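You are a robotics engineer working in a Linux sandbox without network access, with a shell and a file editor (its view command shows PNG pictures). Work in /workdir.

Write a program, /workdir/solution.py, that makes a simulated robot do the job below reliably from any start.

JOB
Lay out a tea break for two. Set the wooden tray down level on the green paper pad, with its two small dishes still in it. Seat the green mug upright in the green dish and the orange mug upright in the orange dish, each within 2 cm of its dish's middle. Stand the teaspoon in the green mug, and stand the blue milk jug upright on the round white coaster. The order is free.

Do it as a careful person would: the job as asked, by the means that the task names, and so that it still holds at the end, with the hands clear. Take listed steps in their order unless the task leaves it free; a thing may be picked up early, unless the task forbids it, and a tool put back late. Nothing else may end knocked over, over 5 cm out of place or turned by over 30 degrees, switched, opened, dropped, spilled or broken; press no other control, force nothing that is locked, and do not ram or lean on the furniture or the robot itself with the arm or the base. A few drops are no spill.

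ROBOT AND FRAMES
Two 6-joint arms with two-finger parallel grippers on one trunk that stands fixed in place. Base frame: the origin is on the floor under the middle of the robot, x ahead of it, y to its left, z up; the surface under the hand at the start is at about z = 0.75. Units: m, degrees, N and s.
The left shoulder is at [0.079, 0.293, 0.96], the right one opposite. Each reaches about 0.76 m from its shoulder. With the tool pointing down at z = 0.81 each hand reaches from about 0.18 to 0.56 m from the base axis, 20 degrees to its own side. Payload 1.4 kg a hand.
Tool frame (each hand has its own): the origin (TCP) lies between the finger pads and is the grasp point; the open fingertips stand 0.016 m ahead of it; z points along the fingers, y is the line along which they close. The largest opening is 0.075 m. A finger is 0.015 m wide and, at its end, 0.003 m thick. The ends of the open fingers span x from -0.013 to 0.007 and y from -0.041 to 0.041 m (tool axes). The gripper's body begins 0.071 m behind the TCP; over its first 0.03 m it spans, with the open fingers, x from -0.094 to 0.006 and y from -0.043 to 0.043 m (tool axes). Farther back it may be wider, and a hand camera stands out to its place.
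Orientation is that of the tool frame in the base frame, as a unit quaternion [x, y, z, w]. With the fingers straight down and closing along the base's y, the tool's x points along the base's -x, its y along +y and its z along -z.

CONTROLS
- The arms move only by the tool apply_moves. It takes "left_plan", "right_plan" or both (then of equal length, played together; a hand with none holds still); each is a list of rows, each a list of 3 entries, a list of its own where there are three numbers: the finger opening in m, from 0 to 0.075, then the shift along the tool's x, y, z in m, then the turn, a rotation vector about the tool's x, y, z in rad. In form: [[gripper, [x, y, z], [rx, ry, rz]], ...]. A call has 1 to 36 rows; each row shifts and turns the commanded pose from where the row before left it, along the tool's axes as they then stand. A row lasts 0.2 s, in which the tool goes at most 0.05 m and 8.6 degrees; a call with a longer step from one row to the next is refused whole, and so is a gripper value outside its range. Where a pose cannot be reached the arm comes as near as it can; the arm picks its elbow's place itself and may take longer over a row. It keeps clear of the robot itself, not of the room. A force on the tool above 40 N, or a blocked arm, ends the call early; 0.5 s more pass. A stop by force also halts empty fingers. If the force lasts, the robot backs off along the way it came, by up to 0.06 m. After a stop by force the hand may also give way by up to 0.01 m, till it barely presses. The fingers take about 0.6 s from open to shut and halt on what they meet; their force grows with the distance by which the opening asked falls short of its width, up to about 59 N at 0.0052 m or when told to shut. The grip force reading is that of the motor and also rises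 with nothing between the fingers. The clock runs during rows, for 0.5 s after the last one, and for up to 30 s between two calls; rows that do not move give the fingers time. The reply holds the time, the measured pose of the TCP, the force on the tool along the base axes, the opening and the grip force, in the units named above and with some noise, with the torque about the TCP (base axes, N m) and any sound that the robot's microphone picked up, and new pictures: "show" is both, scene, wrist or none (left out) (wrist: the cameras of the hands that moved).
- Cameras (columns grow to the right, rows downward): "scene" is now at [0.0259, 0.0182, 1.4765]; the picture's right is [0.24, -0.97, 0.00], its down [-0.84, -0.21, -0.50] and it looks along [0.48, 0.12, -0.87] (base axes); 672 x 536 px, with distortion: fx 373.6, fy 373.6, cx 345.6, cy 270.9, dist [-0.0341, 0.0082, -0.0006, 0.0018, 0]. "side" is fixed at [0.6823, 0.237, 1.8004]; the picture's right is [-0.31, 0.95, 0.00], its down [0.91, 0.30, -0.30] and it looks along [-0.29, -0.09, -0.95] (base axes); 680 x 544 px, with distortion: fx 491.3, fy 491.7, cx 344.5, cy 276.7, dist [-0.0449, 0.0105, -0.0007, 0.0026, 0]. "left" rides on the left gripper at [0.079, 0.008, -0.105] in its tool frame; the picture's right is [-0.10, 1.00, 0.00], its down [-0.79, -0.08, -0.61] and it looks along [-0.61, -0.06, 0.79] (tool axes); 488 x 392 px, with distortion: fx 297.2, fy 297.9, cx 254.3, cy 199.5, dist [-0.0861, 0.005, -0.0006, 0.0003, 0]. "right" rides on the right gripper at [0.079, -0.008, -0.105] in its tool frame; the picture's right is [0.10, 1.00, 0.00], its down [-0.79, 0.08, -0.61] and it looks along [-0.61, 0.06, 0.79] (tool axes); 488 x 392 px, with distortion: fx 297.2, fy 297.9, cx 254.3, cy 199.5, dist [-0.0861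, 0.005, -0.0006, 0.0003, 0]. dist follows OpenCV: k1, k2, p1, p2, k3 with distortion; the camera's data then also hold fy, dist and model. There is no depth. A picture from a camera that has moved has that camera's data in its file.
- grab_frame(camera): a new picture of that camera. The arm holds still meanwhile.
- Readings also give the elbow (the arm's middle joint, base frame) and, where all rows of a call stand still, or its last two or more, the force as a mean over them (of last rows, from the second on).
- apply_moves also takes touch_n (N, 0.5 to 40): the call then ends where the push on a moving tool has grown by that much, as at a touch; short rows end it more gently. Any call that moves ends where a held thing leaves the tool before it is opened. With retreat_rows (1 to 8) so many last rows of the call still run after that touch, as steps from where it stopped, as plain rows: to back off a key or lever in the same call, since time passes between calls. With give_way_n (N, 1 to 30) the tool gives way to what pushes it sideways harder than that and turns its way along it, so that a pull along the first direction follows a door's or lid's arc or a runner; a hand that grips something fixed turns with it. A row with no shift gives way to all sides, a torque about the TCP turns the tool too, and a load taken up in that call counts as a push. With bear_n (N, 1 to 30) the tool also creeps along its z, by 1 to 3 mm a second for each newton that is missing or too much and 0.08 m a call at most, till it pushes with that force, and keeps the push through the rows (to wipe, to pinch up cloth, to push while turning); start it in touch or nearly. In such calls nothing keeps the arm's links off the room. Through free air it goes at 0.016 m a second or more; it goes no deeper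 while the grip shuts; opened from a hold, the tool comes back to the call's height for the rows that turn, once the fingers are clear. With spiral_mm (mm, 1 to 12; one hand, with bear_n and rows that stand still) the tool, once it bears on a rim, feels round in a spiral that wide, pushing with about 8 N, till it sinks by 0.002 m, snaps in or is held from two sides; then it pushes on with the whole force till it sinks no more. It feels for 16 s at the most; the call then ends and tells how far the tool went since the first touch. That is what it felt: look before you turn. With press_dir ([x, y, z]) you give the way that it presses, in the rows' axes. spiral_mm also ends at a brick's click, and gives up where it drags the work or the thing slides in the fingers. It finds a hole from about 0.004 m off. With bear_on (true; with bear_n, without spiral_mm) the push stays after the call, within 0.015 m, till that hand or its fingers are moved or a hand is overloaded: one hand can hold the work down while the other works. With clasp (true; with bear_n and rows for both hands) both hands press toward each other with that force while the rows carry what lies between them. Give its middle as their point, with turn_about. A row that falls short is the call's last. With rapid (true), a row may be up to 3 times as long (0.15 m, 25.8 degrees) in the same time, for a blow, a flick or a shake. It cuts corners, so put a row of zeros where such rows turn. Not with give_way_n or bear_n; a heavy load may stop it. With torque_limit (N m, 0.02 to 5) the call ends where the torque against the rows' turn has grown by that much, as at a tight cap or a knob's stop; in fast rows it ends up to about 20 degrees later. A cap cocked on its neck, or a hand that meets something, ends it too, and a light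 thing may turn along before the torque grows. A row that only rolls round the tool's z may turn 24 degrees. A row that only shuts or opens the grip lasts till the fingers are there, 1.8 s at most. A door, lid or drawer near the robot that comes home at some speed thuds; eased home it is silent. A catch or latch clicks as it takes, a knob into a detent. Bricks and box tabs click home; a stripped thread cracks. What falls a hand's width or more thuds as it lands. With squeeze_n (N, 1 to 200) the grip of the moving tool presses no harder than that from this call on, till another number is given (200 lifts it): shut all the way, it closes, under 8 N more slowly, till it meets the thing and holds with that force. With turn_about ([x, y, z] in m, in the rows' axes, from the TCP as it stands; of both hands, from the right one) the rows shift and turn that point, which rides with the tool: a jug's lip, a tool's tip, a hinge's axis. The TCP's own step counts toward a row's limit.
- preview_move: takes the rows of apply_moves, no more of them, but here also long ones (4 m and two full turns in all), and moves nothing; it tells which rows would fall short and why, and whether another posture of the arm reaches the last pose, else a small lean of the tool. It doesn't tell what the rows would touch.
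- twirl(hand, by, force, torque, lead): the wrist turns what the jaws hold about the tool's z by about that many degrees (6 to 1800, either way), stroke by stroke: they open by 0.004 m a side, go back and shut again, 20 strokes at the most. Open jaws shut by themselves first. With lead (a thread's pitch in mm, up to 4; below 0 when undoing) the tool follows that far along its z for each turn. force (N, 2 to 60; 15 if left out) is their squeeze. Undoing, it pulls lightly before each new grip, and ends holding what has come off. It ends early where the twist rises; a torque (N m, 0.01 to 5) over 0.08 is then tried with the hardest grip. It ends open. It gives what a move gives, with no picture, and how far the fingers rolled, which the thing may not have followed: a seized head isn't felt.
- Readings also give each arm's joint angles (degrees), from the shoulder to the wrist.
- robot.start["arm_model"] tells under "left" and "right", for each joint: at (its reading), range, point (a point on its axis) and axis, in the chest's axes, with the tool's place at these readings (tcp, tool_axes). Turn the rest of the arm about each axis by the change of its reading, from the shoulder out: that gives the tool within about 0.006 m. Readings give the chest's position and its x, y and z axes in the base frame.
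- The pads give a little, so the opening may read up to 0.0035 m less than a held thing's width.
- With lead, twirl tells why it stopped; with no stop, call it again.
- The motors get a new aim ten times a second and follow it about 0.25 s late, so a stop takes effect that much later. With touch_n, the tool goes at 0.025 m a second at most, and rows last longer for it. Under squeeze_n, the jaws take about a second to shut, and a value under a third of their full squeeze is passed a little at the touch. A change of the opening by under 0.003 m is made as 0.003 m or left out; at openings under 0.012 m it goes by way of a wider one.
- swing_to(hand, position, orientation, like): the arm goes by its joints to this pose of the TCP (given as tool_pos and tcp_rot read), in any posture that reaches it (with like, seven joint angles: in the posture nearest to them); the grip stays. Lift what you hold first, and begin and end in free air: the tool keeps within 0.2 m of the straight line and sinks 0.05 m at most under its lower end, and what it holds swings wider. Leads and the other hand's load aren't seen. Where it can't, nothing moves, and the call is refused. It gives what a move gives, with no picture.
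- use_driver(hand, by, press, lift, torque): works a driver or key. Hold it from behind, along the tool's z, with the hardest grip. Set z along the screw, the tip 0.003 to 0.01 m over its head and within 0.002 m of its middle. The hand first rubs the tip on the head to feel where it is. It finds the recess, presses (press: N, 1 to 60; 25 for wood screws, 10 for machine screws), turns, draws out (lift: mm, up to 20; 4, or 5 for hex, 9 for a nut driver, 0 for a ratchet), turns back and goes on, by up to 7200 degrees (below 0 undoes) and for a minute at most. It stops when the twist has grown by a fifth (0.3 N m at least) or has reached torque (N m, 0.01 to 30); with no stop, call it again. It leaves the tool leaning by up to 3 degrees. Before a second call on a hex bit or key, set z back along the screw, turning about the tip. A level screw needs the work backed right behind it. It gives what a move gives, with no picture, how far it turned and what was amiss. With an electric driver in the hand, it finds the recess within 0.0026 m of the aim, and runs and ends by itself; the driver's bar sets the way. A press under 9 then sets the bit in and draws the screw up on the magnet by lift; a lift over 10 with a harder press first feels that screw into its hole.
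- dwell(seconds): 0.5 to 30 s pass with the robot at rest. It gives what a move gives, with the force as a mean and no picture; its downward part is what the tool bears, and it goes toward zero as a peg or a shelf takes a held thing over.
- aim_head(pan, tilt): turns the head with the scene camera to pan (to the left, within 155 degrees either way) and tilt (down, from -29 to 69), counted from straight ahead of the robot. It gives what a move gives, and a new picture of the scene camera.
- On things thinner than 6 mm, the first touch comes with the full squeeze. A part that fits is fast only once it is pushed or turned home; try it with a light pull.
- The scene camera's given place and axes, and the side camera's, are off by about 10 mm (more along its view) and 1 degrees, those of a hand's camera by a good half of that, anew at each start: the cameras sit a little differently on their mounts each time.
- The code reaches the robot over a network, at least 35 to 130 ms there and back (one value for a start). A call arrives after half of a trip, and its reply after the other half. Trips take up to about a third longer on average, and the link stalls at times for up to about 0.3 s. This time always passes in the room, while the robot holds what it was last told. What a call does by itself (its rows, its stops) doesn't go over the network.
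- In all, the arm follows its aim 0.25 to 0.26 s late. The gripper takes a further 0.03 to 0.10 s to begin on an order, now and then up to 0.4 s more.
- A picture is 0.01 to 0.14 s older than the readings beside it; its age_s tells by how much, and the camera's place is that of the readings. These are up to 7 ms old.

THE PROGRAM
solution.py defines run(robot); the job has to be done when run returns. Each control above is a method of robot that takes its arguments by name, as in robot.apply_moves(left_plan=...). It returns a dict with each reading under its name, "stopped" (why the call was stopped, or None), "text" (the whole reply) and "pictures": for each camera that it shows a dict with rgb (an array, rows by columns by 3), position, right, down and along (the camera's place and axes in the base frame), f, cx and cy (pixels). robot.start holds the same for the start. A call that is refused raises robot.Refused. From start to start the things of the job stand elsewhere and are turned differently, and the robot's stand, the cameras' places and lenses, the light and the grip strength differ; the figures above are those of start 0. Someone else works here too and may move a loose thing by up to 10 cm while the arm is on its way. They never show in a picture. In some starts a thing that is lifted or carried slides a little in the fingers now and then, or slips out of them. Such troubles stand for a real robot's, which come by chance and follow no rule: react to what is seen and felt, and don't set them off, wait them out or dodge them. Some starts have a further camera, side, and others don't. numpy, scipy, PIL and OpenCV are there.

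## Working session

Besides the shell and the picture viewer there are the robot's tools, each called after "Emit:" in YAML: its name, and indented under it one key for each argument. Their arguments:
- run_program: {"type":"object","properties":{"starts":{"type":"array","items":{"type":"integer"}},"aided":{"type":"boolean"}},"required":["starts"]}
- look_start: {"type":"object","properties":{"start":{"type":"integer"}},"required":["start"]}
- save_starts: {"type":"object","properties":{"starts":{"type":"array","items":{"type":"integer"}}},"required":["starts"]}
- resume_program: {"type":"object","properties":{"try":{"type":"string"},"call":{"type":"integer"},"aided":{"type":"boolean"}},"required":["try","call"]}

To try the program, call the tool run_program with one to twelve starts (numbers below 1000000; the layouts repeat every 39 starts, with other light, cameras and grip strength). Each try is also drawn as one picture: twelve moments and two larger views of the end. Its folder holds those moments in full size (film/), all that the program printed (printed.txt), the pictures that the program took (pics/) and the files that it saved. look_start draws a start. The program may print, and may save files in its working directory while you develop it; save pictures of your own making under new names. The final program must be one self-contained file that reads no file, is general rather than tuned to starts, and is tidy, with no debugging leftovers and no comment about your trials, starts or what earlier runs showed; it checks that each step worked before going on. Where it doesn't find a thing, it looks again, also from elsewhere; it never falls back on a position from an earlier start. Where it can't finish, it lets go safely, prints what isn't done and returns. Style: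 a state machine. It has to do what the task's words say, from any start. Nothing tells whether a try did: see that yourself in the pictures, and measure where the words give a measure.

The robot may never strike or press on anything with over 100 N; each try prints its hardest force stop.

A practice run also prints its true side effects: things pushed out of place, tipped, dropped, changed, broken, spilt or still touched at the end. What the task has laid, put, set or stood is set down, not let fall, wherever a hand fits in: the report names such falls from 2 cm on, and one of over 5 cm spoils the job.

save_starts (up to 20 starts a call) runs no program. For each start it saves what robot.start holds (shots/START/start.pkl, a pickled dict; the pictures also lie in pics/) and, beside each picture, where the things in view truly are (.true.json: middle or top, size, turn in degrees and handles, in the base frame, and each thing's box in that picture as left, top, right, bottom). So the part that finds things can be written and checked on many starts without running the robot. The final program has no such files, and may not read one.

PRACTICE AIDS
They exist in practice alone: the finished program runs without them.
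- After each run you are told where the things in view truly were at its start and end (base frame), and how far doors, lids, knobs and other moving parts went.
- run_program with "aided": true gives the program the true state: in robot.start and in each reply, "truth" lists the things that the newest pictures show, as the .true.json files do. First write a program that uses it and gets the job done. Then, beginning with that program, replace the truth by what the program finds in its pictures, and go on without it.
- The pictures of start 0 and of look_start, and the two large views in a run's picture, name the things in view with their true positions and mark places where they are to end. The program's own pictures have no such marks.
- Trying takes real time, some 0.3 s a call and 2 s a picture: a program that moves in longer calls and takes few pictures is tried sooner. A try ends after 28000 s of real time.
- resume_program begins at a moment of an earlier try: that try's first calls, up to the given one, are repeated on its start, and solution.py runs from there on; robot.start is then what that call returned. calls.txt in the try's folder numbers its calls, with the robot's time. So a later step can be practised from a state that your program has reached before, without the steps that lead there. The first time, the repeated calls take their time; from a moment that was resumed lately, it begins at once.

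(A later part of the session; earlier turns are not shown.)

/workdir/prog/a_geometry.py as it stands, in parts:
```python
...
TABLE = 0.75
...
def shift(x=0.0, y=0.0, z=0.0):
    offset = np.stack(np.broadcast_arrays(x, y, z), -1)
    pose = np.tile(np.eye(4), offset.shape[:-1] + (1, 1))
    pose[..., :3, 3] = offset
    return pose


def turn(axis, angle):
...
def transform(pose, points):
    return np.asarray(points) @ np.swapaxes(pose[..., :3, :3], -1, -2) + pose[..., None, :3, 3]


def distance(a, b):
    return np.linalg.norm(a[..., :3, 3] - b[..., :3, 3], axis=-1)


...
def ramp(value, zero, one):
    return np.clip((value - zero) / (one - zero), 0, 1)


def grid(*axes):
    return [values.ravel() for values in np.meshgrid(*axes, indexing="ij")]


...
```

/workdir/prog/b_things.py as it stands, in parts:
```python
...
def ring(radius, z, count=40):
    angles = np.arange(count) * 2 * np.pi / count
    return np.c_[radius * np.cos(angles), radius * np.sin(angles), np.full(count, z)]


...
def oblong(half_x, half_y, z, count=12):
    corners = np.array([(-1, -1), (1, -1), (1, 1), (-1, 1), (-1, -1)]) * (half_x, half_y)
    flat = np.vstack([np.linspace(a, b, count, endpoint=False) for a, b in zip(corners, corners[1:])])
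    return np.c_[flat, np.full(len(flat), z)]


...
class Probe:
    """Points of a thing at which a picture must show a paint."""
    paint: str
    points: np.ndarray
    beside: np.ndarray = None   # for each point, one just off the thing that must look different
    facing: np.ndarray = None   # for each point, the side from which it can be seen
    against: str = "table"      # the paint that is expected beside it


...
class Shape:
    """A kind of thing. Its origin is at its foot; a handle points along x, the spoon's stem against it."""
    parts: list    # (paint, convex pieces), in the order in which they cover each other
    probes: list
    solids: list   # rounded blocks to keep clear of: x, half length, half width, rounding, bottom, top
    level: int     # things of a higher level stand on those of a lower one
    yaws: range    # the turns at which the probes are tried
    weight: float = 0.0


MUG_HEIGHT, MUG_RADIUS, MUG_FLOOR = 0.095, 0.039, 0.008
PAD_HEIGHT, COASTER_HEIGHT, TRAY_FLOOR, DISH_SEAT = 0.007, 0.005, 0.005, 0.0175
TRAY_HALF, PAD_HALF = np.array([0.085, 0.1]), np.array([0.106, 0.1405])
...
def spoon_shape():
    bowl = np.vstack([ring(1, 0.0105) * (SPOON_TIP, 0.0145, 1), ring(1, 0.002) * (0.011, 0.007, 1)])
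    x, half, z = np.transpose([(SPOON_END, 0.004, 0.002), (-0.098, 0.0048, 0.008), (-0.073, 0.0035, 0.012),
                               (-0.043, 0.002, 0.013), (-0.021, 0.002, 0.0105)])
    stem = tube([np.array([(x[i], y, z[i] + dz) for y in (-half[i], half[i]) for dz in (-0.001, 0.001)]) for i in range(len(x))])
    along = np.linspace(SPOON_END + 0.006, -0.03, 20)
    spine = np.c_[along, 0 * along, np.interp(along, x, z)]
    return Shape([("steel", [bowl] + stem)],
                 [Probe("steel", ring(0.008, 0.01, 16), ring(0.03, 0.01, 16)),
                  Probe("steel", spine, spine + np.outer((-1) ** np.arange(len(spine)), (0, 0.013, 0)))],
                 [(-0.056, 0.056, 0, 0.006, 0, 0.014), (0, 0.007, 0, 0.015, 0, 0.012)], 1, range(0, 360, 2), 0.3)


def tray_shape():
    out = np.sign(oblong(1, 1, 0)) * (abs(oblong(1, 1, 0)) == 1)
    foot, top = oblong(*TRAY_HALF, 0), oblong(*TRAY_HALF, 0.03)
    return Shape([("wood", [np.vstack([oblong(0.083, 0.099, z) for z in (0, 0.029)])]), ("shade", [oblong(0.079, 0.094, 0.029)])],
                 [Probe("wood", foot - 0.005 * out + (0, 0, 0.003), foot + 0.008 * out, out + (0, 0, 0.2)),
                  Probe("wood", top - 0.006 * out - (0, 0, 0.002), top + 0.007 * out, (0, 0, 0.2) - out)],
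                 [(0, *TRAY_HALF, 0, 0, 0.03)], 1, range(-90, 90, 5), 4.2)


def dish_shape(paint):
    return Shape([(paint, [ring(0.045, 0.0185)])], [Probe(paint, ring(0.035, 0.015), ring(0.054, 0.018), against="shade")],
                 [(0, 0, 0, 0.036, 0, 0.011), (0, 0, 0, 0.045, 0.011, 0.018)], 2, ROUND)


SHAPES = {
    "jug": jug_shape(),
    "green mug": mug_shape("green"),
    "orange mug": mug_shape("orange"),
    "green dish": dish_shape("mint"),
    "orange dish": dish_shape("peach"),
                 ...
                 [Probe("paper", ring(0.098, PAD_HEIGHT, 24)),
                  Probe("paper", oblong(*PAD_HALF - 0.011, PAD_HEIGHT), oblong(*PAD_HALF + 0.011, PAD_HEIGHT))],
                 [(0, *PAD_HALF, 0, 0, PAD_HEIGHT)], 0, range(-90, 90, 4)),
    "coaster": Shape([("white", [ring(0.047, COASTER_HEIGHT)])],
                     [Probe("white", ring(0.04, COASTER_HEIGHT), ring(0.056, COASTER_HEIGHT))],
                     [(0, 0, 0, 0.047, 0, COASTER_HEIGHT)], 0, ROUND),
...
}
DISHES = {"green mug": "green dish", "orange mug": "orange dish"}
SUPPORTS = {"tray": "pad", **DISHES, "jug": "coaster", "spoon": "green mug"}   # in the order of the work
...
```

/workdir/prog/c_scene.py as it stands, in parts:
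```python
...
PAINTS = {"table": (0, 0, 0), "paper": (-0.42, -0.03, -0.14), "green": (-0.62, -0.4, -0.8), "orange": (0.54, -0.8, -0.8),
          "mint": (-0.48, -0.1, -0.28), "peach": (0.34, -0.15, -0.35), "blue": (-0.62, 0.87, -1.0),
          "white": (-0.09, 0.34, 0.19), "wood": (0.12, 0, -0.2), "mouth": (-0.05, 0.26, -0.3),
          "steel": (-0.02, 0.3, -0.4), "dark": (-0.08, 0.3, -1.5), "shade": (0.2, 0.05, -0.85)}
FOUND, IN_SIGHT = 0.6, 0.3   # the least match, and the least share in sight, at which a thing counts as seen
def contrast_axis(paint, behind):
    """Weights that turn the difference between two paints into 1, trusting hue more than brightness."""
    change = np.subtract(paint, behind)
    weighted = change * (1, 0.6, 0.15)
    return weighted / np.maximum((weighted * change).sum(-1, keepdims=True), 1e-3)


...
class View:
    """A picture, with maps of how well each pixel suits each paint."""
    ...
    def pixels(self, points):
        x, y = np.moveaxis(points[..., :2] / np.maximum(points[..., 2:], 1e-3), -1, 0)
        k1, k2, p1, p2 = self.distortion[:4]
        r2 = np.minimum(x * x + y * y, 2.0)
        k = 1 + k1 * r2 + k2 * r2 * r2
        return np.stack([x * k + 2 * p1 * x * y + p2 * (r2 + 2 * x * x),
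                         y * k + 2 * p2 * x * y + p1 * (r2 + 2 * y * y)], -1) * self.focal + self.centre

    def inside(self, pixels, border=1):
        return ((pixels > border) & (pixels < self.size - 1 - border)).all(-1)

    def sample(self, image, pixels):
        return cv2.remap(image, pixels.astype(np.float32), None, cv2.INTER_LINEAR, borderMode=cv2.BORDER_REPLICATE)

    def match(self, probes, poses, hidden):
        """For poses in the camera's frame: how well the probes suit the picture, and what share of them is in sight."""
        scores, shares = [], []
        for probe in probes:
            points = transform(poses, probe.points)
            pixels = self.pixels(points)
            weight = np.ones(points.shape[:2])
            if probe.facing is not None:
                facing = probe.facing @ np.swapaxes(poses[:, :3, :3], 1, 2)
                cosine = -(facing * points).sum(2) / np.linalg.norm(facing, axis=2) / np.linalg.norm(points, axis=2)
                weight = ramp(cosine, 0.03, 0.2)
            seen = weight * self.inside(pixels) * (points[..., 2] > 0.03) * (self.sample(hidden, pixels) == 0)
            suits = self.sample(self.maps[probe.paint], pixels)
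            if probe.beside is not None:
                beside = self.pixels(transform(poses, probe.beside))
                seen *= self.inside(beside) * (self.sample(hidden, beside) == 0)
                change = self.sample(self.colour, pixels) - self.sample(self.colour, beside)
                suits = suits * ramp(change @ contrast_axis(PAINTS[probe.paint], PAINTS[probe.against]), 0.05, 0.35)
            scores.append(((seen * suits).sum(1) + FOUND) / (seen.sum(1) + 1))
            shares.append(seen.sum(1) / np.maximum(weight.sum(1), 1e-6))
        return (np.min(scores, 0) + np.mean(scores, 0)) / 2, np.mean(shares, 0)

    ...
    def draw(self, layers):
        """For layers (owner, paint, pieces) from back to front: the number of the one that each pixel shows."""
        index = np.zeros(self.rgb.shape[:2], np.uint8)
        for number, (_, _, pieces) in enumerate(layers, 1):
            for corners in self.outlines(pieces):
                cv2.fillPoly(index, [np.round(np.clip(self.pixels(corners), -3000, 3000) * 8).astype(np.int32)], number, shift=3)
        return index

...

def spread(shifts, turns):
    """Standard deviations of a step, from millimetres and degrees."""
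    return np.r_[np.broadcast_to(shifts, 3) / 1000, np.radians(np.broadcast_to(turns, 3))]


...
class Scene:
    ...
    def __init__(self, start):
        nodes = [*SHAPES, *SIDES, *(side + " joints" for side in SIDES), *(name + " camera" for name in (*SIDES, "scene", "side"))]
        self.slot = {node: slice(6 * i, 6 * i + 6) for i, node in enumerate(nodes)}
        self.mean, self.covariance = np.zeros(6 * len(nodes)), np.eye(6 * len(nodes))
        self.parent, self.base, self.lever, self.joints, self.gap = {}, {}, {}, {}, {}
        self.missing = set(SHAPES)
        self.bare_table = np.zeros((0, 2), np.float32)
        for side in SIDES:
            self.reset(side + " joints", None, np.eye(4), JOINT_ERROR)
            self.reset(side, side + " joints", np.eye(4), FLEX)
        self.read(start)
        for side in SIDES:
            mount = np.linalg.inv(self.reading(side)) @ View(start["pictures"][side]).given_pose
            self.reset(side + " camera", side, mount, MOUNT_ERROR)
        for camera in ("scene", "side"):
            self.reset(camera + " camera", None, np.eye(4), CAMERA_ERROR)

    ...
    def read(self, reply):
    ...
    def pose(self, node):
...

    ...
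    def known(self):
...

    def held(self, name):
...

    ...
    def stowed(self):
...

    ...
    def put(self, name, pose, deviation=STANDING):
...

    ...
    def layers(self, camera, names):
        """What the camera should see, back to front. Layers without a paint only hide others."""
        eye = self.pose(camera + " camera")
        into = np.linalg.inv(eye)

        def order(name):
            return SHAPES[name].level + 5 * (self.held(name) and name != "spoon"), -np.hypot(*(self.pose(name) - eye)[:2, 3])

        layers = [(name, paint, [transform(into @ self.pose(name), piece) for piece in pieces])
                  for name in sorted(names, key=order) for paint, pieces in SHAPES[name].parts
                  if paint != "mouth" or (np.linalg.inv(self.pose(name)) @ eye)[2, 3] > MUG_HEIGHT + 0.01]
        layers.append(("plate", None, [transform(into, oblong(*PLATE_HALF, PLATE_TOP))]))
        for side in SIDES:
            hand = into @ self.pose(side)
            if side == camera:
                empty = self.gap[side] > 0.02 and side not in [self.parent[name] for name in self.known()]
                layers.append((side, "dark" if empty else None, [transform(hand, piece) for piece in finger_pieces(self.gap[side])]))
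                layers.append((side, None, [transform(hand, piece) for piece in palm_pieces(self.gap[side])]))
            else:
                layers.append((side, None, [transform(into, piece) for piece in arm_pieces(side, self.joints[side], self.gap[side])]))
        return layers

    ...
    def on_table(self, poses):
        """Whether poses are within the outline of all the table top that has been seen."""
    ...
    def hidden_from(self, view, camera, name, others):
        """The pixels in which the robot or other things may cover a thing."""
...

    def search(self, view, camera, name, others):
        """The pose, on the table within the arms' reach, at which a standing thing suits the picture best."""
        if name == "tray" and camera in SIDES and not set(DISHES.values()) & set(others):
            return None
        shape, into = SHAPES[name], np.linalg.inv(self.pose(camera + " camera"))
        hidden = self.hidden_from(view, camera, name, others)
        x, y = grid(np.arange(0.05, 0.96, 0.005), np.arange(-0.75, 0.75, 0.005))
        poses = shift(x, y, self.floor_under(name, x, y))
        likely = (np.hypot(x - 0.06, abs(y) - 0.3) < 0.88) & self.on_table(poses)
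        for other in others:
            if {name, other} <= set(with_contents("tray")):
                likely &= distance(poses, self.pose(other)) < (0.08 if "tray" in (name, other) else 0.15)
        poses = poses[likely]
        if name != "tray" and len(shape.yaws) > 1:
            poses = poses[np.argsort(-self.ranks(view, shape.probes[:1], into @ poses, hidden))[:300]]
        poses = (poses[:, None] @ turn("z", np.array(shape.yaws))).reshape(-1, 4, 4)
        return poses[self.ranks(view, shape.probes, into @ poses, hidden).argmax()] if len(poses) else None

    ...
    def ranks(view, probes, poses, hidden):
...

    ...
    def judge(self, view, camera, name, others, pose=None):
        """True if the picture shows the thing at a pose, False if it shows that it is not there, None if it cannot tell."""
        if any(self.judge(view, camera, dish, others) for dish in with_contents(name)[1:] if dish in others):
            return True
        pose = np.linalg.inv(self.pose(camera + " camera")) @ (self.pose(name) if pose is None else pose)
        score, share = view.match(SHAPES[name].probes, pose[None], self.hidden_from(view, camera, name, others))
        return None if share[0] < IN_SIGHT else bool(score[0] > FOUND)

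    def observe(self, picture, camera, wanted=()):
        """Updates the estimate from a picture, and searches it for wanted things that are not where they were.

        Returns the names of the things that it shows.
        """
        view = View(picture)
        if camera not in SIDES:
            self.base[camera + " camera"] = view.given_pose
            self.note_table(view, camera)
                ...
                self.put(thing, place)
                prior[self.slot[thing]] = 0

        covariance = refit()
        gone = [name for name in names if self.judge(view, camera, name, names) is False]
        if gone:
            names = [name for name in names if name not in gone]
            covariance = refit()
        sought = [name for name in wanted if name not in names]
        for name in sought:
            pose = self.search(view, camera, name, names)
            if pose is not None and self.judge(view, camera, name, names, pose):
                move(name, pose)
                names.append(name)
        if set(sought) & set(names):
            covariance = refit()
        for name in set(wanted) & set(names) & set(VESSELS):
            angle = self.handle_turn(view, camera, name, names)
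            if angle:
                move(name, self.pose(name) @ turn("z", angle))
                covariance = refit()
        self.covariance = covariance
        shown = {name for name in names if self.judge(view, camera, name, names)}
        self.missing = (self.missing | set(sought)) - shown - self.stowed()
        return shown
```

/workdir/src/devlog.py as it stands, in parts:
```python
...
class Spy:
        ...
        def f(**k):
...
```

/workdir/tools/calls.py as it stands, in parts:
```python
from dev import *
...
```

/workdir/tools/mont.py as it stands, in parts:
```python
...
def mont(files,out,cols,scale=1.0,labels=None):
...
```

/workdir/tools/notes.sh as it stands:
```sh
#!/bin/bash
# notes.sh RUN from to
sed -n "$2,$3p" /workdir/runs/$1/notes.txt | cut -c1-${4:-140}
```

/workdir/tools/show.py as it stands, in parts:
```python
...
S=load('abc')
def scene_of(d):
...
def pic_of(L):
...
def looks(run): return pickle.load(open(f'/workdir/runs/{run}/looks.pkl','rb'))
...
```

```bash
cd /workdir; tools/notes.sh 009_start2 126 185 170 | grep -v "^survey" | sed 's/gmug?([^)]*) sspo/sspo/'; cd tools; python3 - <<'P'
from show import *
ims=[];lab=[]
for run,i in (('009_start10',52),('009_start1',58),('009_start2',64),('009_start2',65),('009_start2',69),('009_start2',68)):
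    L=looks(run)[i]; p=pic_of(L); sc=scene_of(L['after']); cam=L['camera']; v=S.View(p)
    im=draw(S,sc,p,cam,2,['spoon']); c=v.pixels((np.linalg.inv(sc.pose(cam+' camera'))@sc.pose('spoon')@S.shift(-.05))[:3,3])
    ims.append(cv2.getRectSubPix(im,(320,320),tuple(np.clip(c,0,v.size-1)*2))); lab.append(f'{run[4:]} {i} {cam}')
    print(run,i,sc.pose('spoon')[:3,3])
mont(ims,'/workdir/out/m1.png',6,1,lab)
P
```

```text
back_off c181 t294 spoon l [210 262 870] gap34.8 off[ 299  -16 -101    0   -3  -16]
  L73 c186 sc gmug(-9 1 1 y0 t1/0) sspo?(-119 297 -30 y-117 t0/101) MISSING ['spoon']
search c186 t305 
  L74 c187 si sspo(464 174 -30 y126 t0/101) 
approach c187 t305 spoon l [ 251  519 1020] gap34.8 cost3.2 tilt50
  L75 c189 le sspo?(465 175 -30 y125 t0/101) 
  L76 c191 le sspo?(490 165 -30 y125 t0/101) 
  L77 c193 le sspo?(491 164 -30 y125 t0/101) 
grasp c193 t315 spoon l [671 243 794] gap34.8 off[ -4   0 -40   0   0   0]
  L78 c195 le sspo?(491 164 -30 y125 t0/101) 
  L79 c197 le gmug?(-10 1 2 y0 t1/0) jjug(-16 14 0 y5 t1/0) sspo?(489 165 -30 y128 t0/101) 
  L80 c199 le gmug?(-10 1 2 y0 t1/0) jjug(-17 15 0 y5 t1/0) ccoa(-15 12 -1 y0 t1/0) sspo?(490 165 -30 y129 t0/101) 
lift c202 t326 spoon l [703 228 768] gap15.7 off[0 0 0 0 0 0]
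  L81 c205 le gmug?(-10 1 2 y0 t1/0) jjug?(-19 21 -30 y4 t1/0) sspo?(497 165 9 y129 t0/101) 
carry c205 t330 spoon l [700 228 801] gap15.7
  L82 c207 sc gmug?(-10 1 2 y0 t1/0) jjug?(450 193 -176 y-159 t1/89) sspo?(24 20 133 y-21 t88/101) 
  L83 c208 le gmug?(-10 1 2 y0 t1/0) jjug?(449 193 -176 y-158 t1/90) sspo?(24 20 133 y-25 t88/101) MISSING ['green mug']
  L84 c210 le omug?(1 -87 1 y154 t2/0) gmug?(-6 2 1 y-141 t0/0) jjug?(418 190 -180 y-62 t1/92) sspo?(32 22 141 y-138 t90/101) MISSING ['green mug']
carry c210 t339 spoon l [ 327   38 1029] gap15.7
  L85 c212 sc jjug?(390 358 -167 y48 t1/89) sspo?(72 -134 133 y76 t87/101) MISSING ['green mug']
  L86 c213 le jjug?(390 358 -167 y48 t1/89) sspo?(85 -133 132 y116 t93/101) 
  L87 c218 le jjug?(471 158 -154 y-34 t1/82) sspo?(-97 3 111 y128 t86/101) MISSING ['green mug']
set_down c218 t366 spoon l [ 212   33 1001] gap15.7
  L88 c220 le gmug?(7 -1 -16 y18 t0/0) jjug?(477 163 -58 y-26 t1/84) sspo?(-118 5 19 y105 t89/101) MISSING ['green mug']
carry c220 t370 spoon l [204  31 909] gap14.3
  L89 c222 sc gmug(-6 4 2 y-16 t0/0) jjug?(325 160 -150 y-25 t1/82) sspo?(37 15 111 y116 t86/101) 
  L90 c223 le gmug(-9 4 2 y1 t0/0) jjug?(325 160 -150 y-25 t1/82) sspo?(39 14 110 y117 t86/101) 
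  L91 c225 le jjug?(344 152 -152 y-26 t1/83) sspo?(17 20 113 y116 t87/101) MISSING ['green mug']
carry c225 t378 spoon l [ 335   45 1003] gap14.3
  L92 c227 sc gmug(-2 6 2 y27 t0/0) jjug?(459 140 -150 y-24 t1/83) sspo?(-96 30 112 y117 t86/101) 
  L93 c228 le gmug(-8 3 2 y27 t0/0) jjug?(459 140 -150 y-24 t1/83) sspo?(-97 31 113 y119 t86/101) 
  L94 c233 le jjug?(425 206 -175 y43 t1/90) sspo?(27 29 136 y-78 t89/101) 
carry c233 t404 spoon l [ 322   54 1025] gap14.3
  L95 c235 sc jjug?(573 164 -171 y46 t1/90) sspo?(-120 65 137 y33 t89/101) 
  L96 c236 le gmug(-9 4 2 y1 t0/0) jjug?(573 164 -171 y46 t1/90) sspo?(-119 65 136 y64 t89/101) 
  L97 c239 le jjug?(429 210 -177 y48 t1/90) sspo?(26 30 141 y-26 t86/101) 
carry c239 t414 spoon l [ 321   53 1027] gap14.3
  L98 c241 sc jjug?(571 171 -162 y32 t1/92) sspo?(-119 59 133 y38 t88/101) 
  L99 c242 le gmug(-9 4 2 y-12 t0/0) jjug?(571 171 -161 y32 t1/92) sspo?(-118 58 134 y110 t91/101) 
  L100 c245 le jjug?(428 209 -172 y43 t1/90) sspo?(25 28 139 y-39 t87/101) 
carry c245 t425 spoon l [ 319   53 1022] gap14.3
  L101 c247 sc jjug?(571 169 -162 y31 t1/92) sspo?(-118 61 137 y35 t88/101) 
  L102 c248 le gmug(-9 4 2 y1 t0/0) jjug?(571 169 -162 y31 t1/92) sspo?(-118 61 137 y27 t89/101) 
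  L103 c253 le jjug?(362 173 -169 y68 t1/93) sspo?(22 20 136 y150 t83/101) MISSING ['green mug']
carry c253 t452 spoon l [ 344   44 1020] gap14.0
  L104 c255 sc jjug?(483 170 -169 y67 t1/94) sspo?(-100 20 138 y148 t84/101) MISSING ['green mug']
  L105 c256 le gmug?(-2 -34 -15 y112 t0/0) jjug?(484 170 -169 y68 t1/94) sspo?(-100 20 139 y148 t84/101) MISSING ['green mug']
  L106 c259 le jjug?(358 200 -132 y107 t1/106) sspo?(29 -21 114 y66 t99/130) 
carry c259 t462 spoon l [366  21 998] gap14.0
  L107 c261 sc gmug(-10 3 2 y-2 t0/0) jjug?(494 130 -141 y108 t1/99) sspo?(-108 46 117 y49 t97/130) 
  L108 c262 le gmug(-10 4 2 y1 t0/0) jjug?(494 130 -141 y108 t1/99) sspo?(-108 46 117 y49 t97/130) 
  L109 c265 le jjug?(352 162 -171 y27 t1/91) sspo?(22 18 134 y116 t89/130) MISSING ['green mug']
carry c265 t472 spoon l [ 342   48 1023] gap13.8
  L110 c267 sc gmug(-27 1 2 y179 t0/0) jjug?(472 146 -168 y30 t1/92) sspo?(-97 31 133 y112 t89/130) 
  L111 c268 le gmug?(1 1 -15 y156 t0/0) jjug?(472 146 -168 y31 t1/92) sspo?(-97 31 133 y112 t89/130) MISSING ['green mug']
  L112 c271 le jjug?(344 165 -154 y27 t1/91) sspo?(30 15 115 y120 t87/130) 
carry c271 t482 spoon l [ 351   46 1005] gap13.8
  L113 c273 sc gmug(-9 3 2 y10 t0/0) jjug?(478 129 -152 y60 t1/92) sspo?(-99 53 115 y118 t88/130) 
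  L114 c274 le gmug(-10 3 2 y2 t0/0) jjug?(478 129 -152 y61 t1/92) sspo?(-99 53 115 y119 t88/130) 
009_start10 52 [0.1885 0.4202 0.75  ]
009_start1 58 [0.775  0.27   0.7547]
009_start2 64 [0.1749 0.3597 0.75  ]
009_start2 65 [0.1761 0.3612 0.7499]
009_start2 69 [ 0.4495 -0.0761  0.7561]
009_start2 68 [0.7725 0.2037 0.75  ]
```

View /workdir/out/m1.png

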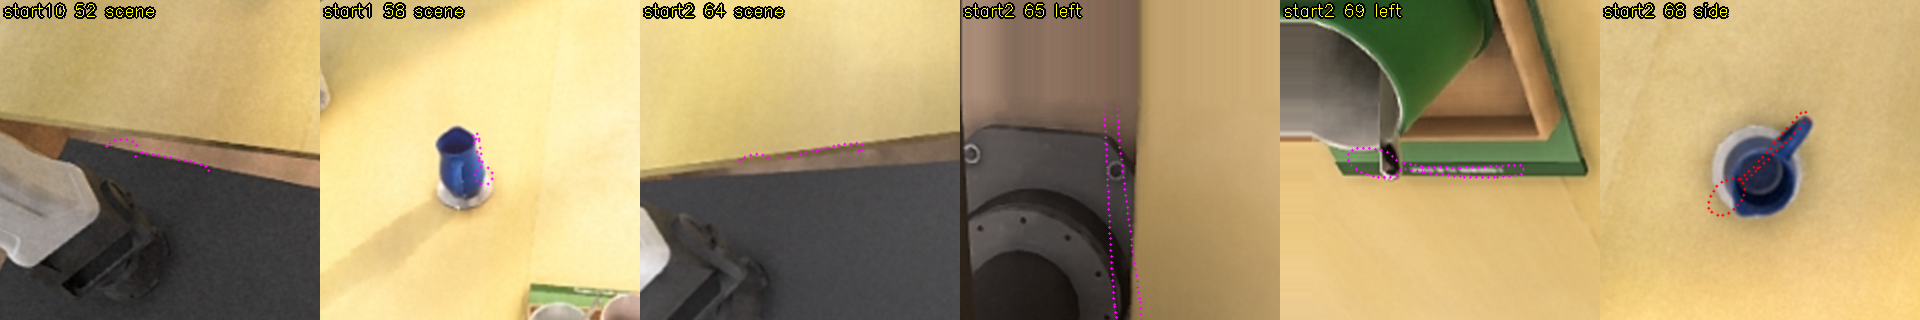

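```bash
cd /workdir; cat tools/testfind.py; cat > tools/evalspoon.py <<'P'
from show import *
# true and best false spoon matches in saved looks
def cases(args):
    for a in args:
        run,step=a.split(':'); LK=looks(run)
        for i in range(1,min(len(LK),75)):
            L=LK[i]
            if L['camera'] in S.SIDES and i%int(step): continue
            yield f'{run[4:]} {i}',scene_of(L['after']),pic_of(L),L['camera'],L['truth']
T=[];F=[];ims=[];lab=[]
for tag,sc,p,cam,tr in cases(sys.argv[1:]):
    if 'spoon' in sc.base and sc.parent['spoon'] in S.SIDES: continue
    v=S.View(p); names=[k for k in sc.known() if k not in sc.missing and k!='spoon']
    P=sc.search(v,cam,'spoon',names)
    if P is None: continue
    h=sc.hidden_from(v,cam,'spoon',names); into=np.linalg.inv(sc.pose(cam+' camera'))
    s,sh=v.match(S.SHAPES['spoon'].probes,(into@P)[None],h); s,sh=s[0],sh[0]
    t=[x for x in tr if 'spoon' in x['name'] and x['centre'][1]<.8]
    lying=bool(t) and t[0]['centre'][2]<.775
    right=lying and np.hypot(*((P@S.shift(-.048))[:2,3]-t[0]['centre'][:2]))<.035
    (T if right else F).append((round(s,2),round(sh,2),tag,cam[:2],lying))
    if right:
        c=v.pixels(S.transform(into@P,[(x,0,0.01) for x in np.linspace(-.118,.022,8)])); r=int(.02*v.focal[0]/(into@P)[2,3])
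        keep=sc.hidden_from
        def masked(*a):
            m=keep(*a)
            for q in c: cv2.circle(m,tuple(q.astype(int)),r,1,-1)
            return m
        sc.hidden_from=masked; Q=sc.search(v,cam,'spoon',names)
        if Q is not None:
            s,sh=v.match(S.SHAPES['spoon'].probes,(into@Q)[None],masked(v,cam,'spoon',names)); F.append((round(s[0],2),round(sh[0],2),tag,cam[:2],'m'))
print(len(T),'true, worst:',*[' '.join(map(str,x[:4]))+' |' for x in sorted(T)[:12]])
print(len(F),'false, best:',*[' '.join(map(str,x))+' |' for x in sorted([f for f in F if f[1]>.3])[::-1][:14]])
P
python3 - <<'P'
def sub(f,a,b):
    s=open(f).read(); assert s.count(a)==1,(f,a,s.count(a)); open(f,'w').write(s.replace(a,b))
b='prog/b_things.py'; c='prog/c_scene.py'
sub(b,"    beside: np.ndarray = None   # for each point, one just off the thing that must look different","    beside: tuple = ()          # sets of points just off the thing, each of which must look different")
sub(b,'''[Probe("steel", ring(0.008, 0.01, 16), ring(0.03, 0.01, 16)),
                  Probe("steel", spine, spine + np.outer((-1) ** np.arange(len(spine)), (0, 0.013, 0)))],''',
'''[Probe("steel", ring(0.008, 0.01, 14), [ring(radius, 0.01, 14) for radius in (-0.03, 0.03)]),
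                  Probe("steel", spine, [spine + (0, y, 0) for y in (-0.013, 0.013)])],''')
sub(b,"foot + 0.008 * out,","[foot + 0.008 * out],")
sub(b,"top + 0.007 * out,","[top + 0.007 * out],")
sub(b,'ring(0.054, 0.018), against','[ring(0.054, 0.018)], against')
sub(b,'oblong(*PAD_HALF + 0.011, PAD_HEIGHT))]','[oblong(*PAD_HALF + 0.011, PAD_HEIGHT)])]')
sub(b,'ring(0.056, COASTER_HEIGHT))]','[ring(0.056, COASTER_HEIGHT)])]')
sub(c,'''            if probe.beside is not None:
                beside = self.pixels(transform(poses, probe.beside))
                seen *= self.inside(beside) * (self.sample(hidden, beside) == 0)
                change = self.sample(self.colour, pixels) - self.sample(self.colour, beside)
                suits = suits * ramp(change @ contrast_axis(PAINTS[probe.paint], PAINTS[probe.against]), 0.05, 0.35)
''','''            for beside in (self.pixels(transform(poses, others)) for others in probe.beside):
                seen *= self.inside(beside) * (self.sample(hidden, beside) == 0)
                change = self.sample(self.colour, pixels) - self.sample(self.colour, beside)
                suits = np.minimum(suits, ramp(change @ contrast_axis(PAINTS[probe.paint], PAINTS[probe.against]), 0.05, 0.35))
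''')
P
cd tools; time python3 evalspoon.py 009_start10:4 009_start1:4 009_start2:4 009_start21:4 008_start0:4
```

```text
from dev import *
S=load('abc')
cam=sys.argv[1]; ims=[]; lab=[]; SC={k:[] for k in S.SHAPES}
for n in (map(int,sys.argv[2:]) if sys.argv[2:] else range(39)):
    st=pickle.load(open(f'shots/{n}/start.pkl','rb')); sc=S.Scene(st); W=true_poses(S,truth(n)); t0=time.time()
    pic=st['pictures'][cam]; shown=sc.observe(pic,cam,S.SHAPES); E=errs(S,sc,W); v=S.View(pic)
    med=np.median([e[:2] for e in E.values()],0); bad=[]
    # camera fitted to the true poses
    ref=S.Scene(st); ref.base[cam+' camera']=v.given_pose
    for k in S.SHAPES: ref.put(k,W[k],S.spread(.1,.1))
    ref.fit(v,cam,list(S.SHAPES))
    for k in S.SHAPES:
        s,sh=v.match(S.SHAPES[k].probes,(np.linalg.inv(ref.pose(cam+' camera'))@W[k])[None],ref.hidden_from(v,cam,k,S.SHAPES))
        if sh[0]>.5: SC[k].append(s[0])
        if k not in shown:
            if sh[0]>.4: bad.append('MISS %s (%.2f,%.2f)'%(k,s[0],sh[0]))
        elif np.hypot(*(E[k][:2]-med))>14 or abs(E[k][3])>12: bad.append('%s %s (%.2f,%.2f)'%(k,np.round(E[k]-[*med,0,0]),s[0],sh[0]))
    if bad: print(n,'%.1fs'%(time.time()-t0),*bad,flush=True); ims.append(draw(S,sc,pic,cam)); lab.append(n)
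for k in SC: print(k,np.round(np.percentile(SC[k],[0,10,50]),2) if SC[k] else '',len(SC[k]))
if ims: mont(ims[:9],'out/m1.png',3,1,lab[:9])
68 true, worst: 0.53 0.82 start1 24 le | 0.62 0.57 start2 6 sc | 0.69 0.62 start21 68 ri | 0.7 0.62 start0 4 le | 0.72 0.7 start21 60 ri | 0.73 1.0 start10 31 sc | 0.75 0.62 start21 48 ri | 0.75 1.0 start10 36 sc | 0.76 1.0 start10 21 sc | 0.77 0.57 start21 64 ri | 0.77 1.0 start10 11 sc | 0.77 1.0 start10 16 sc |
125 false, best: 0.88 1.0 start10 20 le m | 0.88 1.0 start1 4 le True | 0.87 1.0 start1 8 le True | 0.78 0.34 start0 47 sc m | 0.75 0.68 start0 59 sc False | 0.72 0.8 start21 8 ri True | 0.67 0.5 start2 52 ri True | 0.65 0.41 start0 24 le m | 0.65 0.38 start0 52 ri m | 0.64 0.5 start2 68 si False | 0.64 0.31 start0 4 le m | 0.63 0.5 start2 74 si False | 0.63 0.34 start1 58 sc False | 0.63 0.34 start1 32 sc True |
real	2m38.416s
user	2m38.876s
sys	0m0.932s
```

```bash
cd /workdir/tools; cat > sp.py <<'P'
from show import *
ims=[];lab=[]
for a in sys.argv[1:]:
    run,i=a.split(':'); L=looks(run)[int(i)]; p=pic_of(L); sc=scene_of(L['after']); cam=L['camera']; v=S.View(p)
    names=[k for k in sc.known() if k not in sc.missing and k!='spoon']; P=sc.search(v,cam,'spoon',names); sc.put('spoon',P)
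    im=draw(S,sc,p,cam,2,['spoon']); c=v.pixels((np.linalg.inv(sc.pose(cam+' camera'))@sc.pose('spoon')@S.shift(-.05))[:3,3])
    ims.append(cv2.getRectSubPix(im,(260,260),tuple(np.clip(c,0,v.size-1)*2))); lab.append(f'{run[4:]} {i} {cam}'); print(a,P[:3,3])
mont(ims,'/workdir/out/m1.png',6,1,lab)
P
python3 sp.py 009_start1:4 009_start1:8 008_start0:59 009_start21:8 009_start2:52 009_start10:31
```

```text
009_start1:4 [ 0.315 -0.24   0.75 ]
009_start1:8 [ 0.305 -0.28   0.75 ]
008_start0:59 [0.545  0.11   0.7561]
009_start21:8 [0.275 0.415 0.75 ]
009_start2:52 [ 0.685 -0.25   0.75 ]
009_start10:31 [ 0.655 -0.45   0.75 ]
```

View /workdir/out/m1.png

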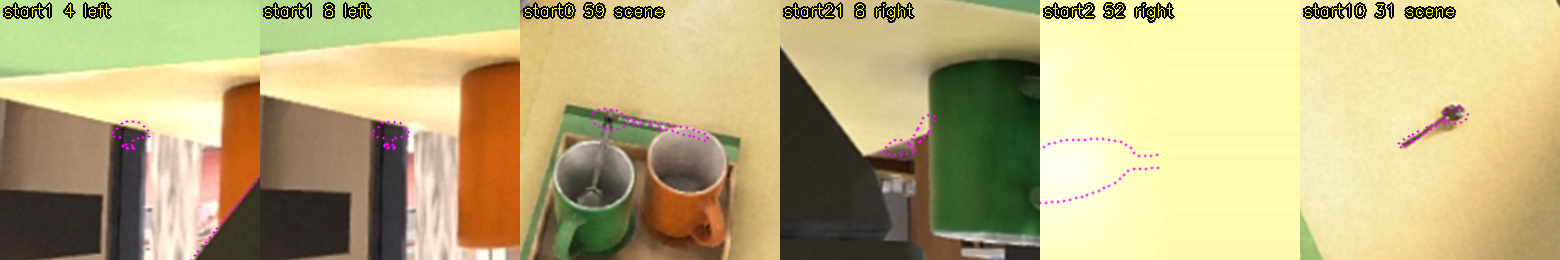

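```bash
cd /workdir; python3 - <<'P'
def sub(f,a,b):
    s=open(f).read(); assert s.count(a)==1,(f,a,s.count(a)); open(f,'w').write(s.replace(a,b))
b='prog/b_things.py'; c='prog/c_scene.py'
sub(b,'''def tray_shape():''','''def stem_in_mug():
    """A probe for the end of the spoon's stem, and the poses in a mug's frame in which it may lean on the rim."""
    spine = np.c_[np.zeros((16, 2)), np.linspace(-0.02, 0.028, 16)]
    towards, lean, roll = grid(np.arange(0, 360, 3), (15, 23, 31, 39), (0, 45, 90, 135))
    return (Probe("steel", spine, [spine + (0, y, 0) for y in (-0.01, 0.01)]),
            turn("z", towards) @ shift(MUG_RADIUS - 0.005, 0, MUG_HEIGHT) @ turn("y", lean) @ turn("z", roll))


def tray_shape():''')
sub(b,'''DISHES = {''','''STEM, LEANING = stem_in_mug()
DISHES = {''')
sub(c,'''        likely = (np.hypot(x - 0.06, abs(y) - 0.3) < 0.88) & self.on_table(poses)
''','''        eye = self.pose(camera + " camera")
        likely = (np.hypot(x - 0.06, abs(y) - 0.3) < 0.88) & self.on_table(poses) & (distance(poses, eye) < 2.8 * (eye[2, 3] - TABLE))
''')
sub(c,'''    def observe(self''','''    def stem_match(self, view, camera):
        poses = np.linalg.inv(self.pose(camera + " camera")) @ self.pose("green mug") @ LEANING
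        return self.ranks(view, [STEM], poses, view.draw(self.layers(camera, ())).clip(0, 1)).max()

    def observe(self''')
P
cd tools; cat > evalstem.py <<'P'
from show import *
R={}
for run in sys.argv[1:]:
    for i,L in enumerate(looks(run)[:110]):
        sc=scene_of(L['after']); cam=L['camera']
        if 'green mug' not in sc.base or 'green mug' in sc.missing or sc.held('green mug') or sc.pose('green mug')[2,3]<.77 or sc.parent.get('spoon') in S.SIDES: continue
        t=[x for x in L['truth'] if 'spoon' in x['name'] and x['centre'][1]<.8]
        if not t: continue
        inside=t[0]['centre'][2]>.8 and np.hypot(*(sc.pose('green mug')[:2,3]-t[0]['centre'][:2]))<.045
        m=sc.stem_match(S.View(pic_of(L)),cam)
        if m>.31: R.setdefault((inside,cam[:2] if cam not in S.SIDES else 'wr'),[]).append((round(m,2),f'{run[:3]}_{run[9:]}:{i}'))
for k in sorted(R):
    r=sorted(R[k],reverse=not k[0]); print(k,len(r),'median',r[len(r)//2][0],*[f'{a}@{b}' for a,b in r[:7]])
P
python3 evalstem.py 009_start10 009_start1 009_start2 009_start21 008_start0
```

```text
(False, 'sc') 33 median 0.37 0.52@008_0:25 0.45@009_2:26 0.45@009_21:40 0.45@009_21:29 0.44@008_0:47 0.44@008_0:43 0.43@008_0:31
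(False, 'si') 1 median 0.74 0.74@009_21:35
(False, 'wr') 25 median 0.56 0.98@009_21:33 0.98@009_1:36 0.97@008_0:36 0.97@008_0:24 0.88@009_10:20 0.79@009_10:30 0.72@009_1:26
(np.True_, 'sc') 14 median 0.6 0.33@009_2:71 0.33@009_2:73 0.35@009_2:67 0.56@009_10:54 0.56@009_1:58 0.58@009_10:62 0.6@009_10:66
(np.True_, 'si') 2 median 0.34 0.32@009_2:68 0.34@009_2:74
(np.True_, 'wr') 5 median 0.52 0.35@009_2:63 0.38@009_2:70 0.52@009_2:69 0.79@009_10:51 0.98@009_1:57
```

```bash
cd /workdir/tools; cat > st.py <<'P'
from show import *
ims=[];lab=[]
for a in sys.argv[1:]:
    run,i=a.split(':'); L=looks(run)[int(i)]; p=pic_of(L); sc=scene_of(L['after']); cam=L['camera']; v=S.View(p)
    M=np.linalg.inv(sc.pose(cam+' camera'))@sc.pose('green mug'); poses=M@S.LEANING
    r=sc.ranks(v,[S.STEM],poses,v.draw(sc.layers(cam,())).clip(0,1)); k=260/(.17*v.focal[0]/M[2,3])
    im=cv2.resize(p['rgb'][...,::-1],None,fx=k,fy=k,interpolation=cv2.INTER_CUBIC)
    for q in v.pixels(S.transform(poses[r.argmax()],S.STEM.points[[0,-1]])): cv2.circle(im,tuple(((q+.5)*k).astype(int)),3,(255,0,255),1)
    c=v.pixels((M@S.shift(z=.08))[:3,3]); ims.append(cv2.getRectSubPix(im,(260,260),tuple(np.clip(c,0,v.size-1)*k))); lab.append(f'{run[9:]} {i} {r.max():.2f}')
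mont(ims,'/workdir/out/m1.png',7,1,lab)
P
python3 st.py 009_start2:64 009_start2:68 009_start2:69 009_start10:54 009_start1:58 008_start0:25 009_start21:35
```

```text
(no output)
```

View /workdir/out/m1.png

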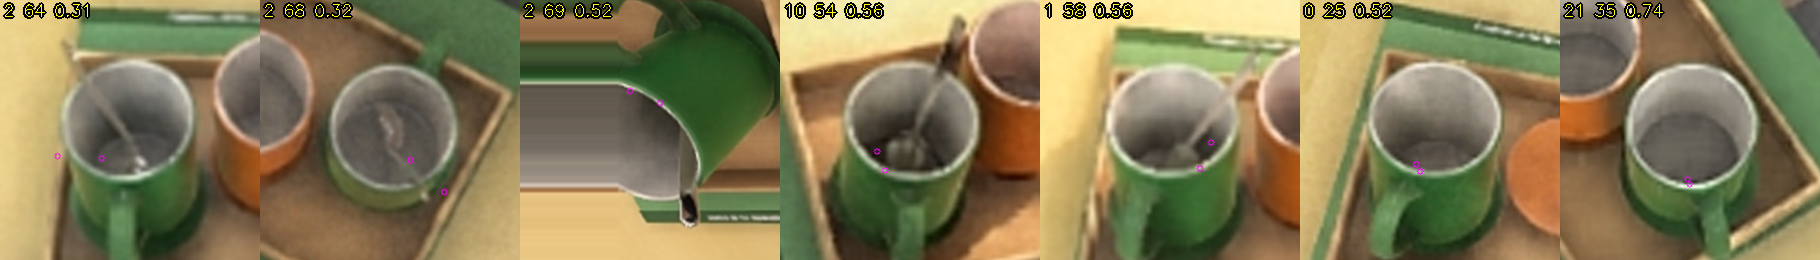

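```bash
cd /workdir; python3 - <<'P'
def sub(f,a,b):
    s=open(f).read(); assert s.count(a)==1,(f,a,s.count(a)); open(f,'w').write(s.replace(a,b))
b='prog/b_things.py'; c='prog/c_scene.py'
s=open(b).read(); i=s.index('def stem_in_mug'); j=s.index('def tray_shape'); open(b,'w').write((s[:i]+s[j:]).replace('STEM, LEANING = stem_in_mug()\n',''))
s=open(c).read(); i=s.index('    def stem_match'); j=s.index('    def observe(self'); open(c,'w').write(s[:i]+'''    def mouth(self, view, camera, name):
        """The colours in a mug's mouth, on a square grid."""
        x, y = np.meshgrid(*[np.linspace(-0.03, 0.03, 41)] * 2)
        pose = np.linalg.inv(self.pose(camera + " camera")) @ shift(*self.pose(name)[:3, 3])
        return view.sample(view.colour, view.pixels(transform(pose, np.dstack([x, y, np.full_like(x, MUG_HEIGHT)]))))

'''+s[j:])
sub(c,'''def spread(shifts''','''def changed_share(before, after):
    """How much of the disc in a square patch shows colours that were nowhere near there before."""
    after = after - np.median(after - before, (0, 1))
    near = np.ones((5, 5), np.uint8)
    excess = np.maximum(after - cv2.dilate(before, near), cv2.erode(before, near) - after)
    disc = cv2.getStructuringElement(cv2.MORPH_ELLIPSE, before.shape[:2]) > 0
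    return (excess.max(2) > 0.07)[disc].mean()


def spread(shifts''')
P
cd tools; cat > evalstem.py <<'P'
from show import *
R={}
for run in sys.argv[1:]:
    prev=None; out=[]
    for i,L in enumerate(looks(run)[:80]):
        sc=scene_of(L['after']); cam=L['camera']
        if cam!='scene' or len(L['wanted'])<9 or 'green mug' not in sc.base or 'green mug' in sc.missing or sc.pose('green mug')[2,3]<.77: continue
        t=[x for x in L['truth'] if 'spoon' in x['name'] and x['centre'][1]<.8]
        inside=bool(t) and t[0]['centre'][2]>.8
        m=sc.mouth(S.View(pic_of(L)),cam,'green mug')
        if prev is not None: out.append('%s%.3f'%('+'*int(inside),S.changed_share(prev,m)))
        if not inside: prev=m
    print(run,*out)
P
python3 evalstem.py 009_start10 009_start1 009_start2 009_start21 008_start0
```

```text
009_start10 0.000 0.000 +0.261 +0.270 +0.292 +0.274 +0.269 +0.284 +0.275 +0.266 +0.290
009_start1 0.000 0.000 +0.115
009_start2 0.002 0.000 0.000 +0.124 +0.133 +0.133 +0.118
009_start21 0.094 0.000 0.000 0.000 0.000 0.000 0.000 0.000
008_start0 0.000 0.000 +0.285
```

```bash
cd /workdir; python3 - <<'P'
def sub(f,a,b):
    s=open(f).read(); assert s.count(a)==1,(f,a,s.count(a)); open(f,'w').write(s.replace(a,b))
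b='prog/b_things.py'; c='prog/c_scene.py'
sub(b,'''    weight: float = 0.0
''','''    weight: float = 0.0
    findable: float = 0.3   # the share of it that must be in sight for it to be found anew
''')
sub(b,"range(0, 360, 2), 0.3)","range(0, 360, 2), 0.3, 0.55)")
sub(c,'''        pose = np.linalg.inv(self.pose(camera + " camera")) @ (self.pose(name) if pose is None else pose)
        score, share = view.match(SHAPES[name].probes, pose[None], self.hidden_from(view, camera, name, others))
        return None if share[0] < IN_SIGHT else bool(score[0] > FOUND)
''','''        pose, least = (self.pose(name), IN_SIGHT) if pose is None else (pose, SHAPES[name].findable)
        score, share = view.match(SHAPES[name].probes, np.linalg.inv(self.pose(camera + " camera")) @ pose[None],
                                  self.hidden_from(view, camera, name, others))
        return None if share[0] < least else bool(score[0] > FOUND)
''')
s=open(c).read(); i=s.index('    def mouth(self'); j=s.index('    def observe(self'); open(c,'w').write(s[:i]+'''    def sees_spoon_in_mug(self, view):
        """Compares the green mug's mouth in a picture of the head camera with how it looked while empty."""
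        x, y = np.meshgrid(*[np.linspace(-0.03, 0.03, 41)] * 2)
        pose = np.linalg.inv(self.pose("scene camera")) @ shift(*self.pose("green mug")[:3, 3])
        mouth = view.sample(view.colour, view.pixels(transform(pose, np.dstack([x, y, np.full_like(x, MUG_HEIGHT)]))))
        if not self.stowed() or self.empty_mouth is None:
            self.empty_mouth = mouth
        return changed_share(self.empty_mouth, mouth) > 0.03

'''+s[j:])
sub(c,'''        self.bare_table = np.zeros((0, 2), np.float32)
''','''        self.bare_table = np.zeros((0, 2), np.float32)
        self.empty_mouth = None
''')
sub(c,'''        sought = [name for name in wanted if name not in names]
''','''        in_mug = set()
        if camera == "scene" and "spoon" in wanted and "green mug" in names and self.sees_spoon_in_mug(view):
            in_mug.add("spoon")
        sought = [name for name in wanted if name not in names and name not in in_mug]
''')
sub(c,'''        shown = {name for name in names if self.judge(view, camera, name, names)}
        self.missing = (self.missing | set(sought)) - shown - self.stowed()''','''        shown = in_mug | {name for name in names if self.judge(view, camera, name, names)}
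        self.missing = (self.missing | set(sought)) - shown''')
P
grep -A14 -m3 "^approach.*spoon" runs/009_start21/notes.txt | grep -v "^survey" | sed 's/gmug?*([^)]*) //' | cut -c1-110 | head -34; cd tools; python3 calls.py 009_start21 122 125 right_tool_pos,right_finger_gap,right_gripper_force,right_wrist_force;  python3 calls.py 009_start21 151 155 right_tool_pos,right_finger_gap,right_gripper_force,right_wrist_force
```

```text
approach c110 t170 spoon* r [ 250 -521 1020] gap26.6 cost2.4 tilt19
  L46 c112 ri sspo(11 6 -1 y3 t0/0) 
  L47 c114 ri sspo(12 8 -1 y3 t0/0) 
  L48 c116 ri sspo(12 8 -1 y3 t0/0) 
grasp c116 t180 spoon* r [ 641 -289  802] gap33.7 off[  2   1 -38   0   0   0]
  L49 c118 ri sspo(13 9 -1 y3 t0/0) 
  L50 c120 ri sspo(13 9 -1 y3 t0/0) 
  L51 c122 ri sspo(13 9 -1 y3 t0/0) 
   STOPPED 124 stopped in row 2 (right hand): the held thing left the tool; the comma
recover c124 t189 spoon* r [ 667 -284  766] gap0.0
back_off c124 t189 spoon* r [ 667 -284  766] gap0.0 off[-1 -9  5  2  0  0]
  L52 c129 sc sspo(10 8 4 y1 t0/18) 
approach c129 t200 spoon* r [ 250 -521 1019] gap34.0 cost3.2 tilt35
  L53 c131 ri sspo(10 9 4 y2 t0/18) 
  L54 c133 ri sspo(11 10 4 y2 t0/18) 
grasp c133 t209 spoon* r [ 658 -301  801] gap34.0 off[  1  -1 -40   0   0   0]
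  L55 c135 ri sspo(10 10 4 y3 t0/18) 
  L56 c137 ri sspo(10 10 4 y3 t0/18) 
  L57 c139 ri sspo(10 9 4 y3 t0/18) 
back_off c142 t219 spoon* r [ 685 -289  768] gap0.0 off[-5 -5  5  2 -1  0]
  L58 c147 sc sspo(9 10 0 y4 t0/0) 
approach c147 t230 spoon* r [ 249 -520 1018] gap34.0 cost3.3 tilt35
  L59 c149 ri sspo(9 9 0 y4 t0/0) 
  L60 c151 ri sspo(10 9 0 y5 t0/0) 
grasp c151 t238 spoon* r [ 660 -299  801] gap34.0 off[ -1   0 -39   0   0   0]
  L61 c153 ri sspo(10 9 0 y5 t0/0) 
back_off c156 t247 spoon* r [ 683 -292  767] gap0.0 off[ 0 -3  3  1 -1  0]
  L62 c161 sc sspo(11 9 4 y8 t0/18) 
approach c161 t257 spoon* r [ 248 -520 1019] gap34.0 cost3.3 tilt35
  L63 c163 ri sspo(12 9 4 y7 t0/18) 
  L64 c165 ri sspo(12 10 4 y7 t0/18) 
  L65 c167 ri sspo(12 10 4 y8 t0/18) 
grasp c167 t266 spoon* r [ 663 -298  801] gap34.0 off[ -2  -1 -38   0   0   0]
  L66 c169 ri sspo(12 11 4 y7 t0/18) Traceback (most recent call last):
  File "/workdir/tools/calls.py", line 3, in <module>
    LOG=pickle.load(open(f'runs/{sys.argv[1]}/log.pkl','rb')); key=sys.argv[4] if sys.argv[4:] else 'zzz'
                    ~~~~^^^^^^^^^^^^^^^^^^^^^^^^^^^^^^^^^^^^
FileNotFoundError: [Errno 2] No such file or directory: 'runs/009_start21/log.pkl'
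Traceback (most recent call last):
  File "/workdir/tools/calls.py", line 3, in <module>
    LOG=pickle.load(open(f'runs/{sys.argv[1]}/log.pkl','rb')); key=sys.argv[4] if sys.argv[4:] else 'zzz'
                    ~~~~^^^^^^^^^^^^^^^^^^^^^^^^^^^^^^^^^^^^
FileNotFoundError: [Errno 2] No such file or directory: 'runs/009_start21/log.pkl'
```

```bash
cd /workdir; python3 tools/calls.py 009_start21 122 124 right_tool_pos,right_finger_gap,right_gripper_force,right_wrist_force | cut -c1-200;  python3 tools/calls.py 009_start21 152 156 right_tool_pos,right_finger_gap,right_gripper_force,right_wrist_force | cut -c1-200; python3 tools/show.py 009_start21 51 61 009_start2 47 55 && echo ok
```

```text
122 grab_frame right
123 r 5 186.8 [ 647 -296  764] g33.7 [  5  70  46  46  91 -87] F [-8 -2  9]
124 r 6 189.8 [ 657 -295  759] g0.0 [  5  72  45  43  91 -87] F [3 0 0]
152 r 6 240.8 [ 668 -301  764] g34.0 [ -1  69  49  32  75 -51] F [-14   0   3]
153 grab_frame right
154 r 5 242.6 [ 668 -301  764] g34.0 [ -1  69  50  31  75 -51] F [-6 -1  7]
155 r 6 246.1 [ 674 -301  760] g0.0 [ -1  70  50  29  75 -51] F [-4  0  2]
156 r 2 247.1 [ 673 -301  760] g0.0 [ -1  70  50  29  75 -51] F [-4  0  2]
ok
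```

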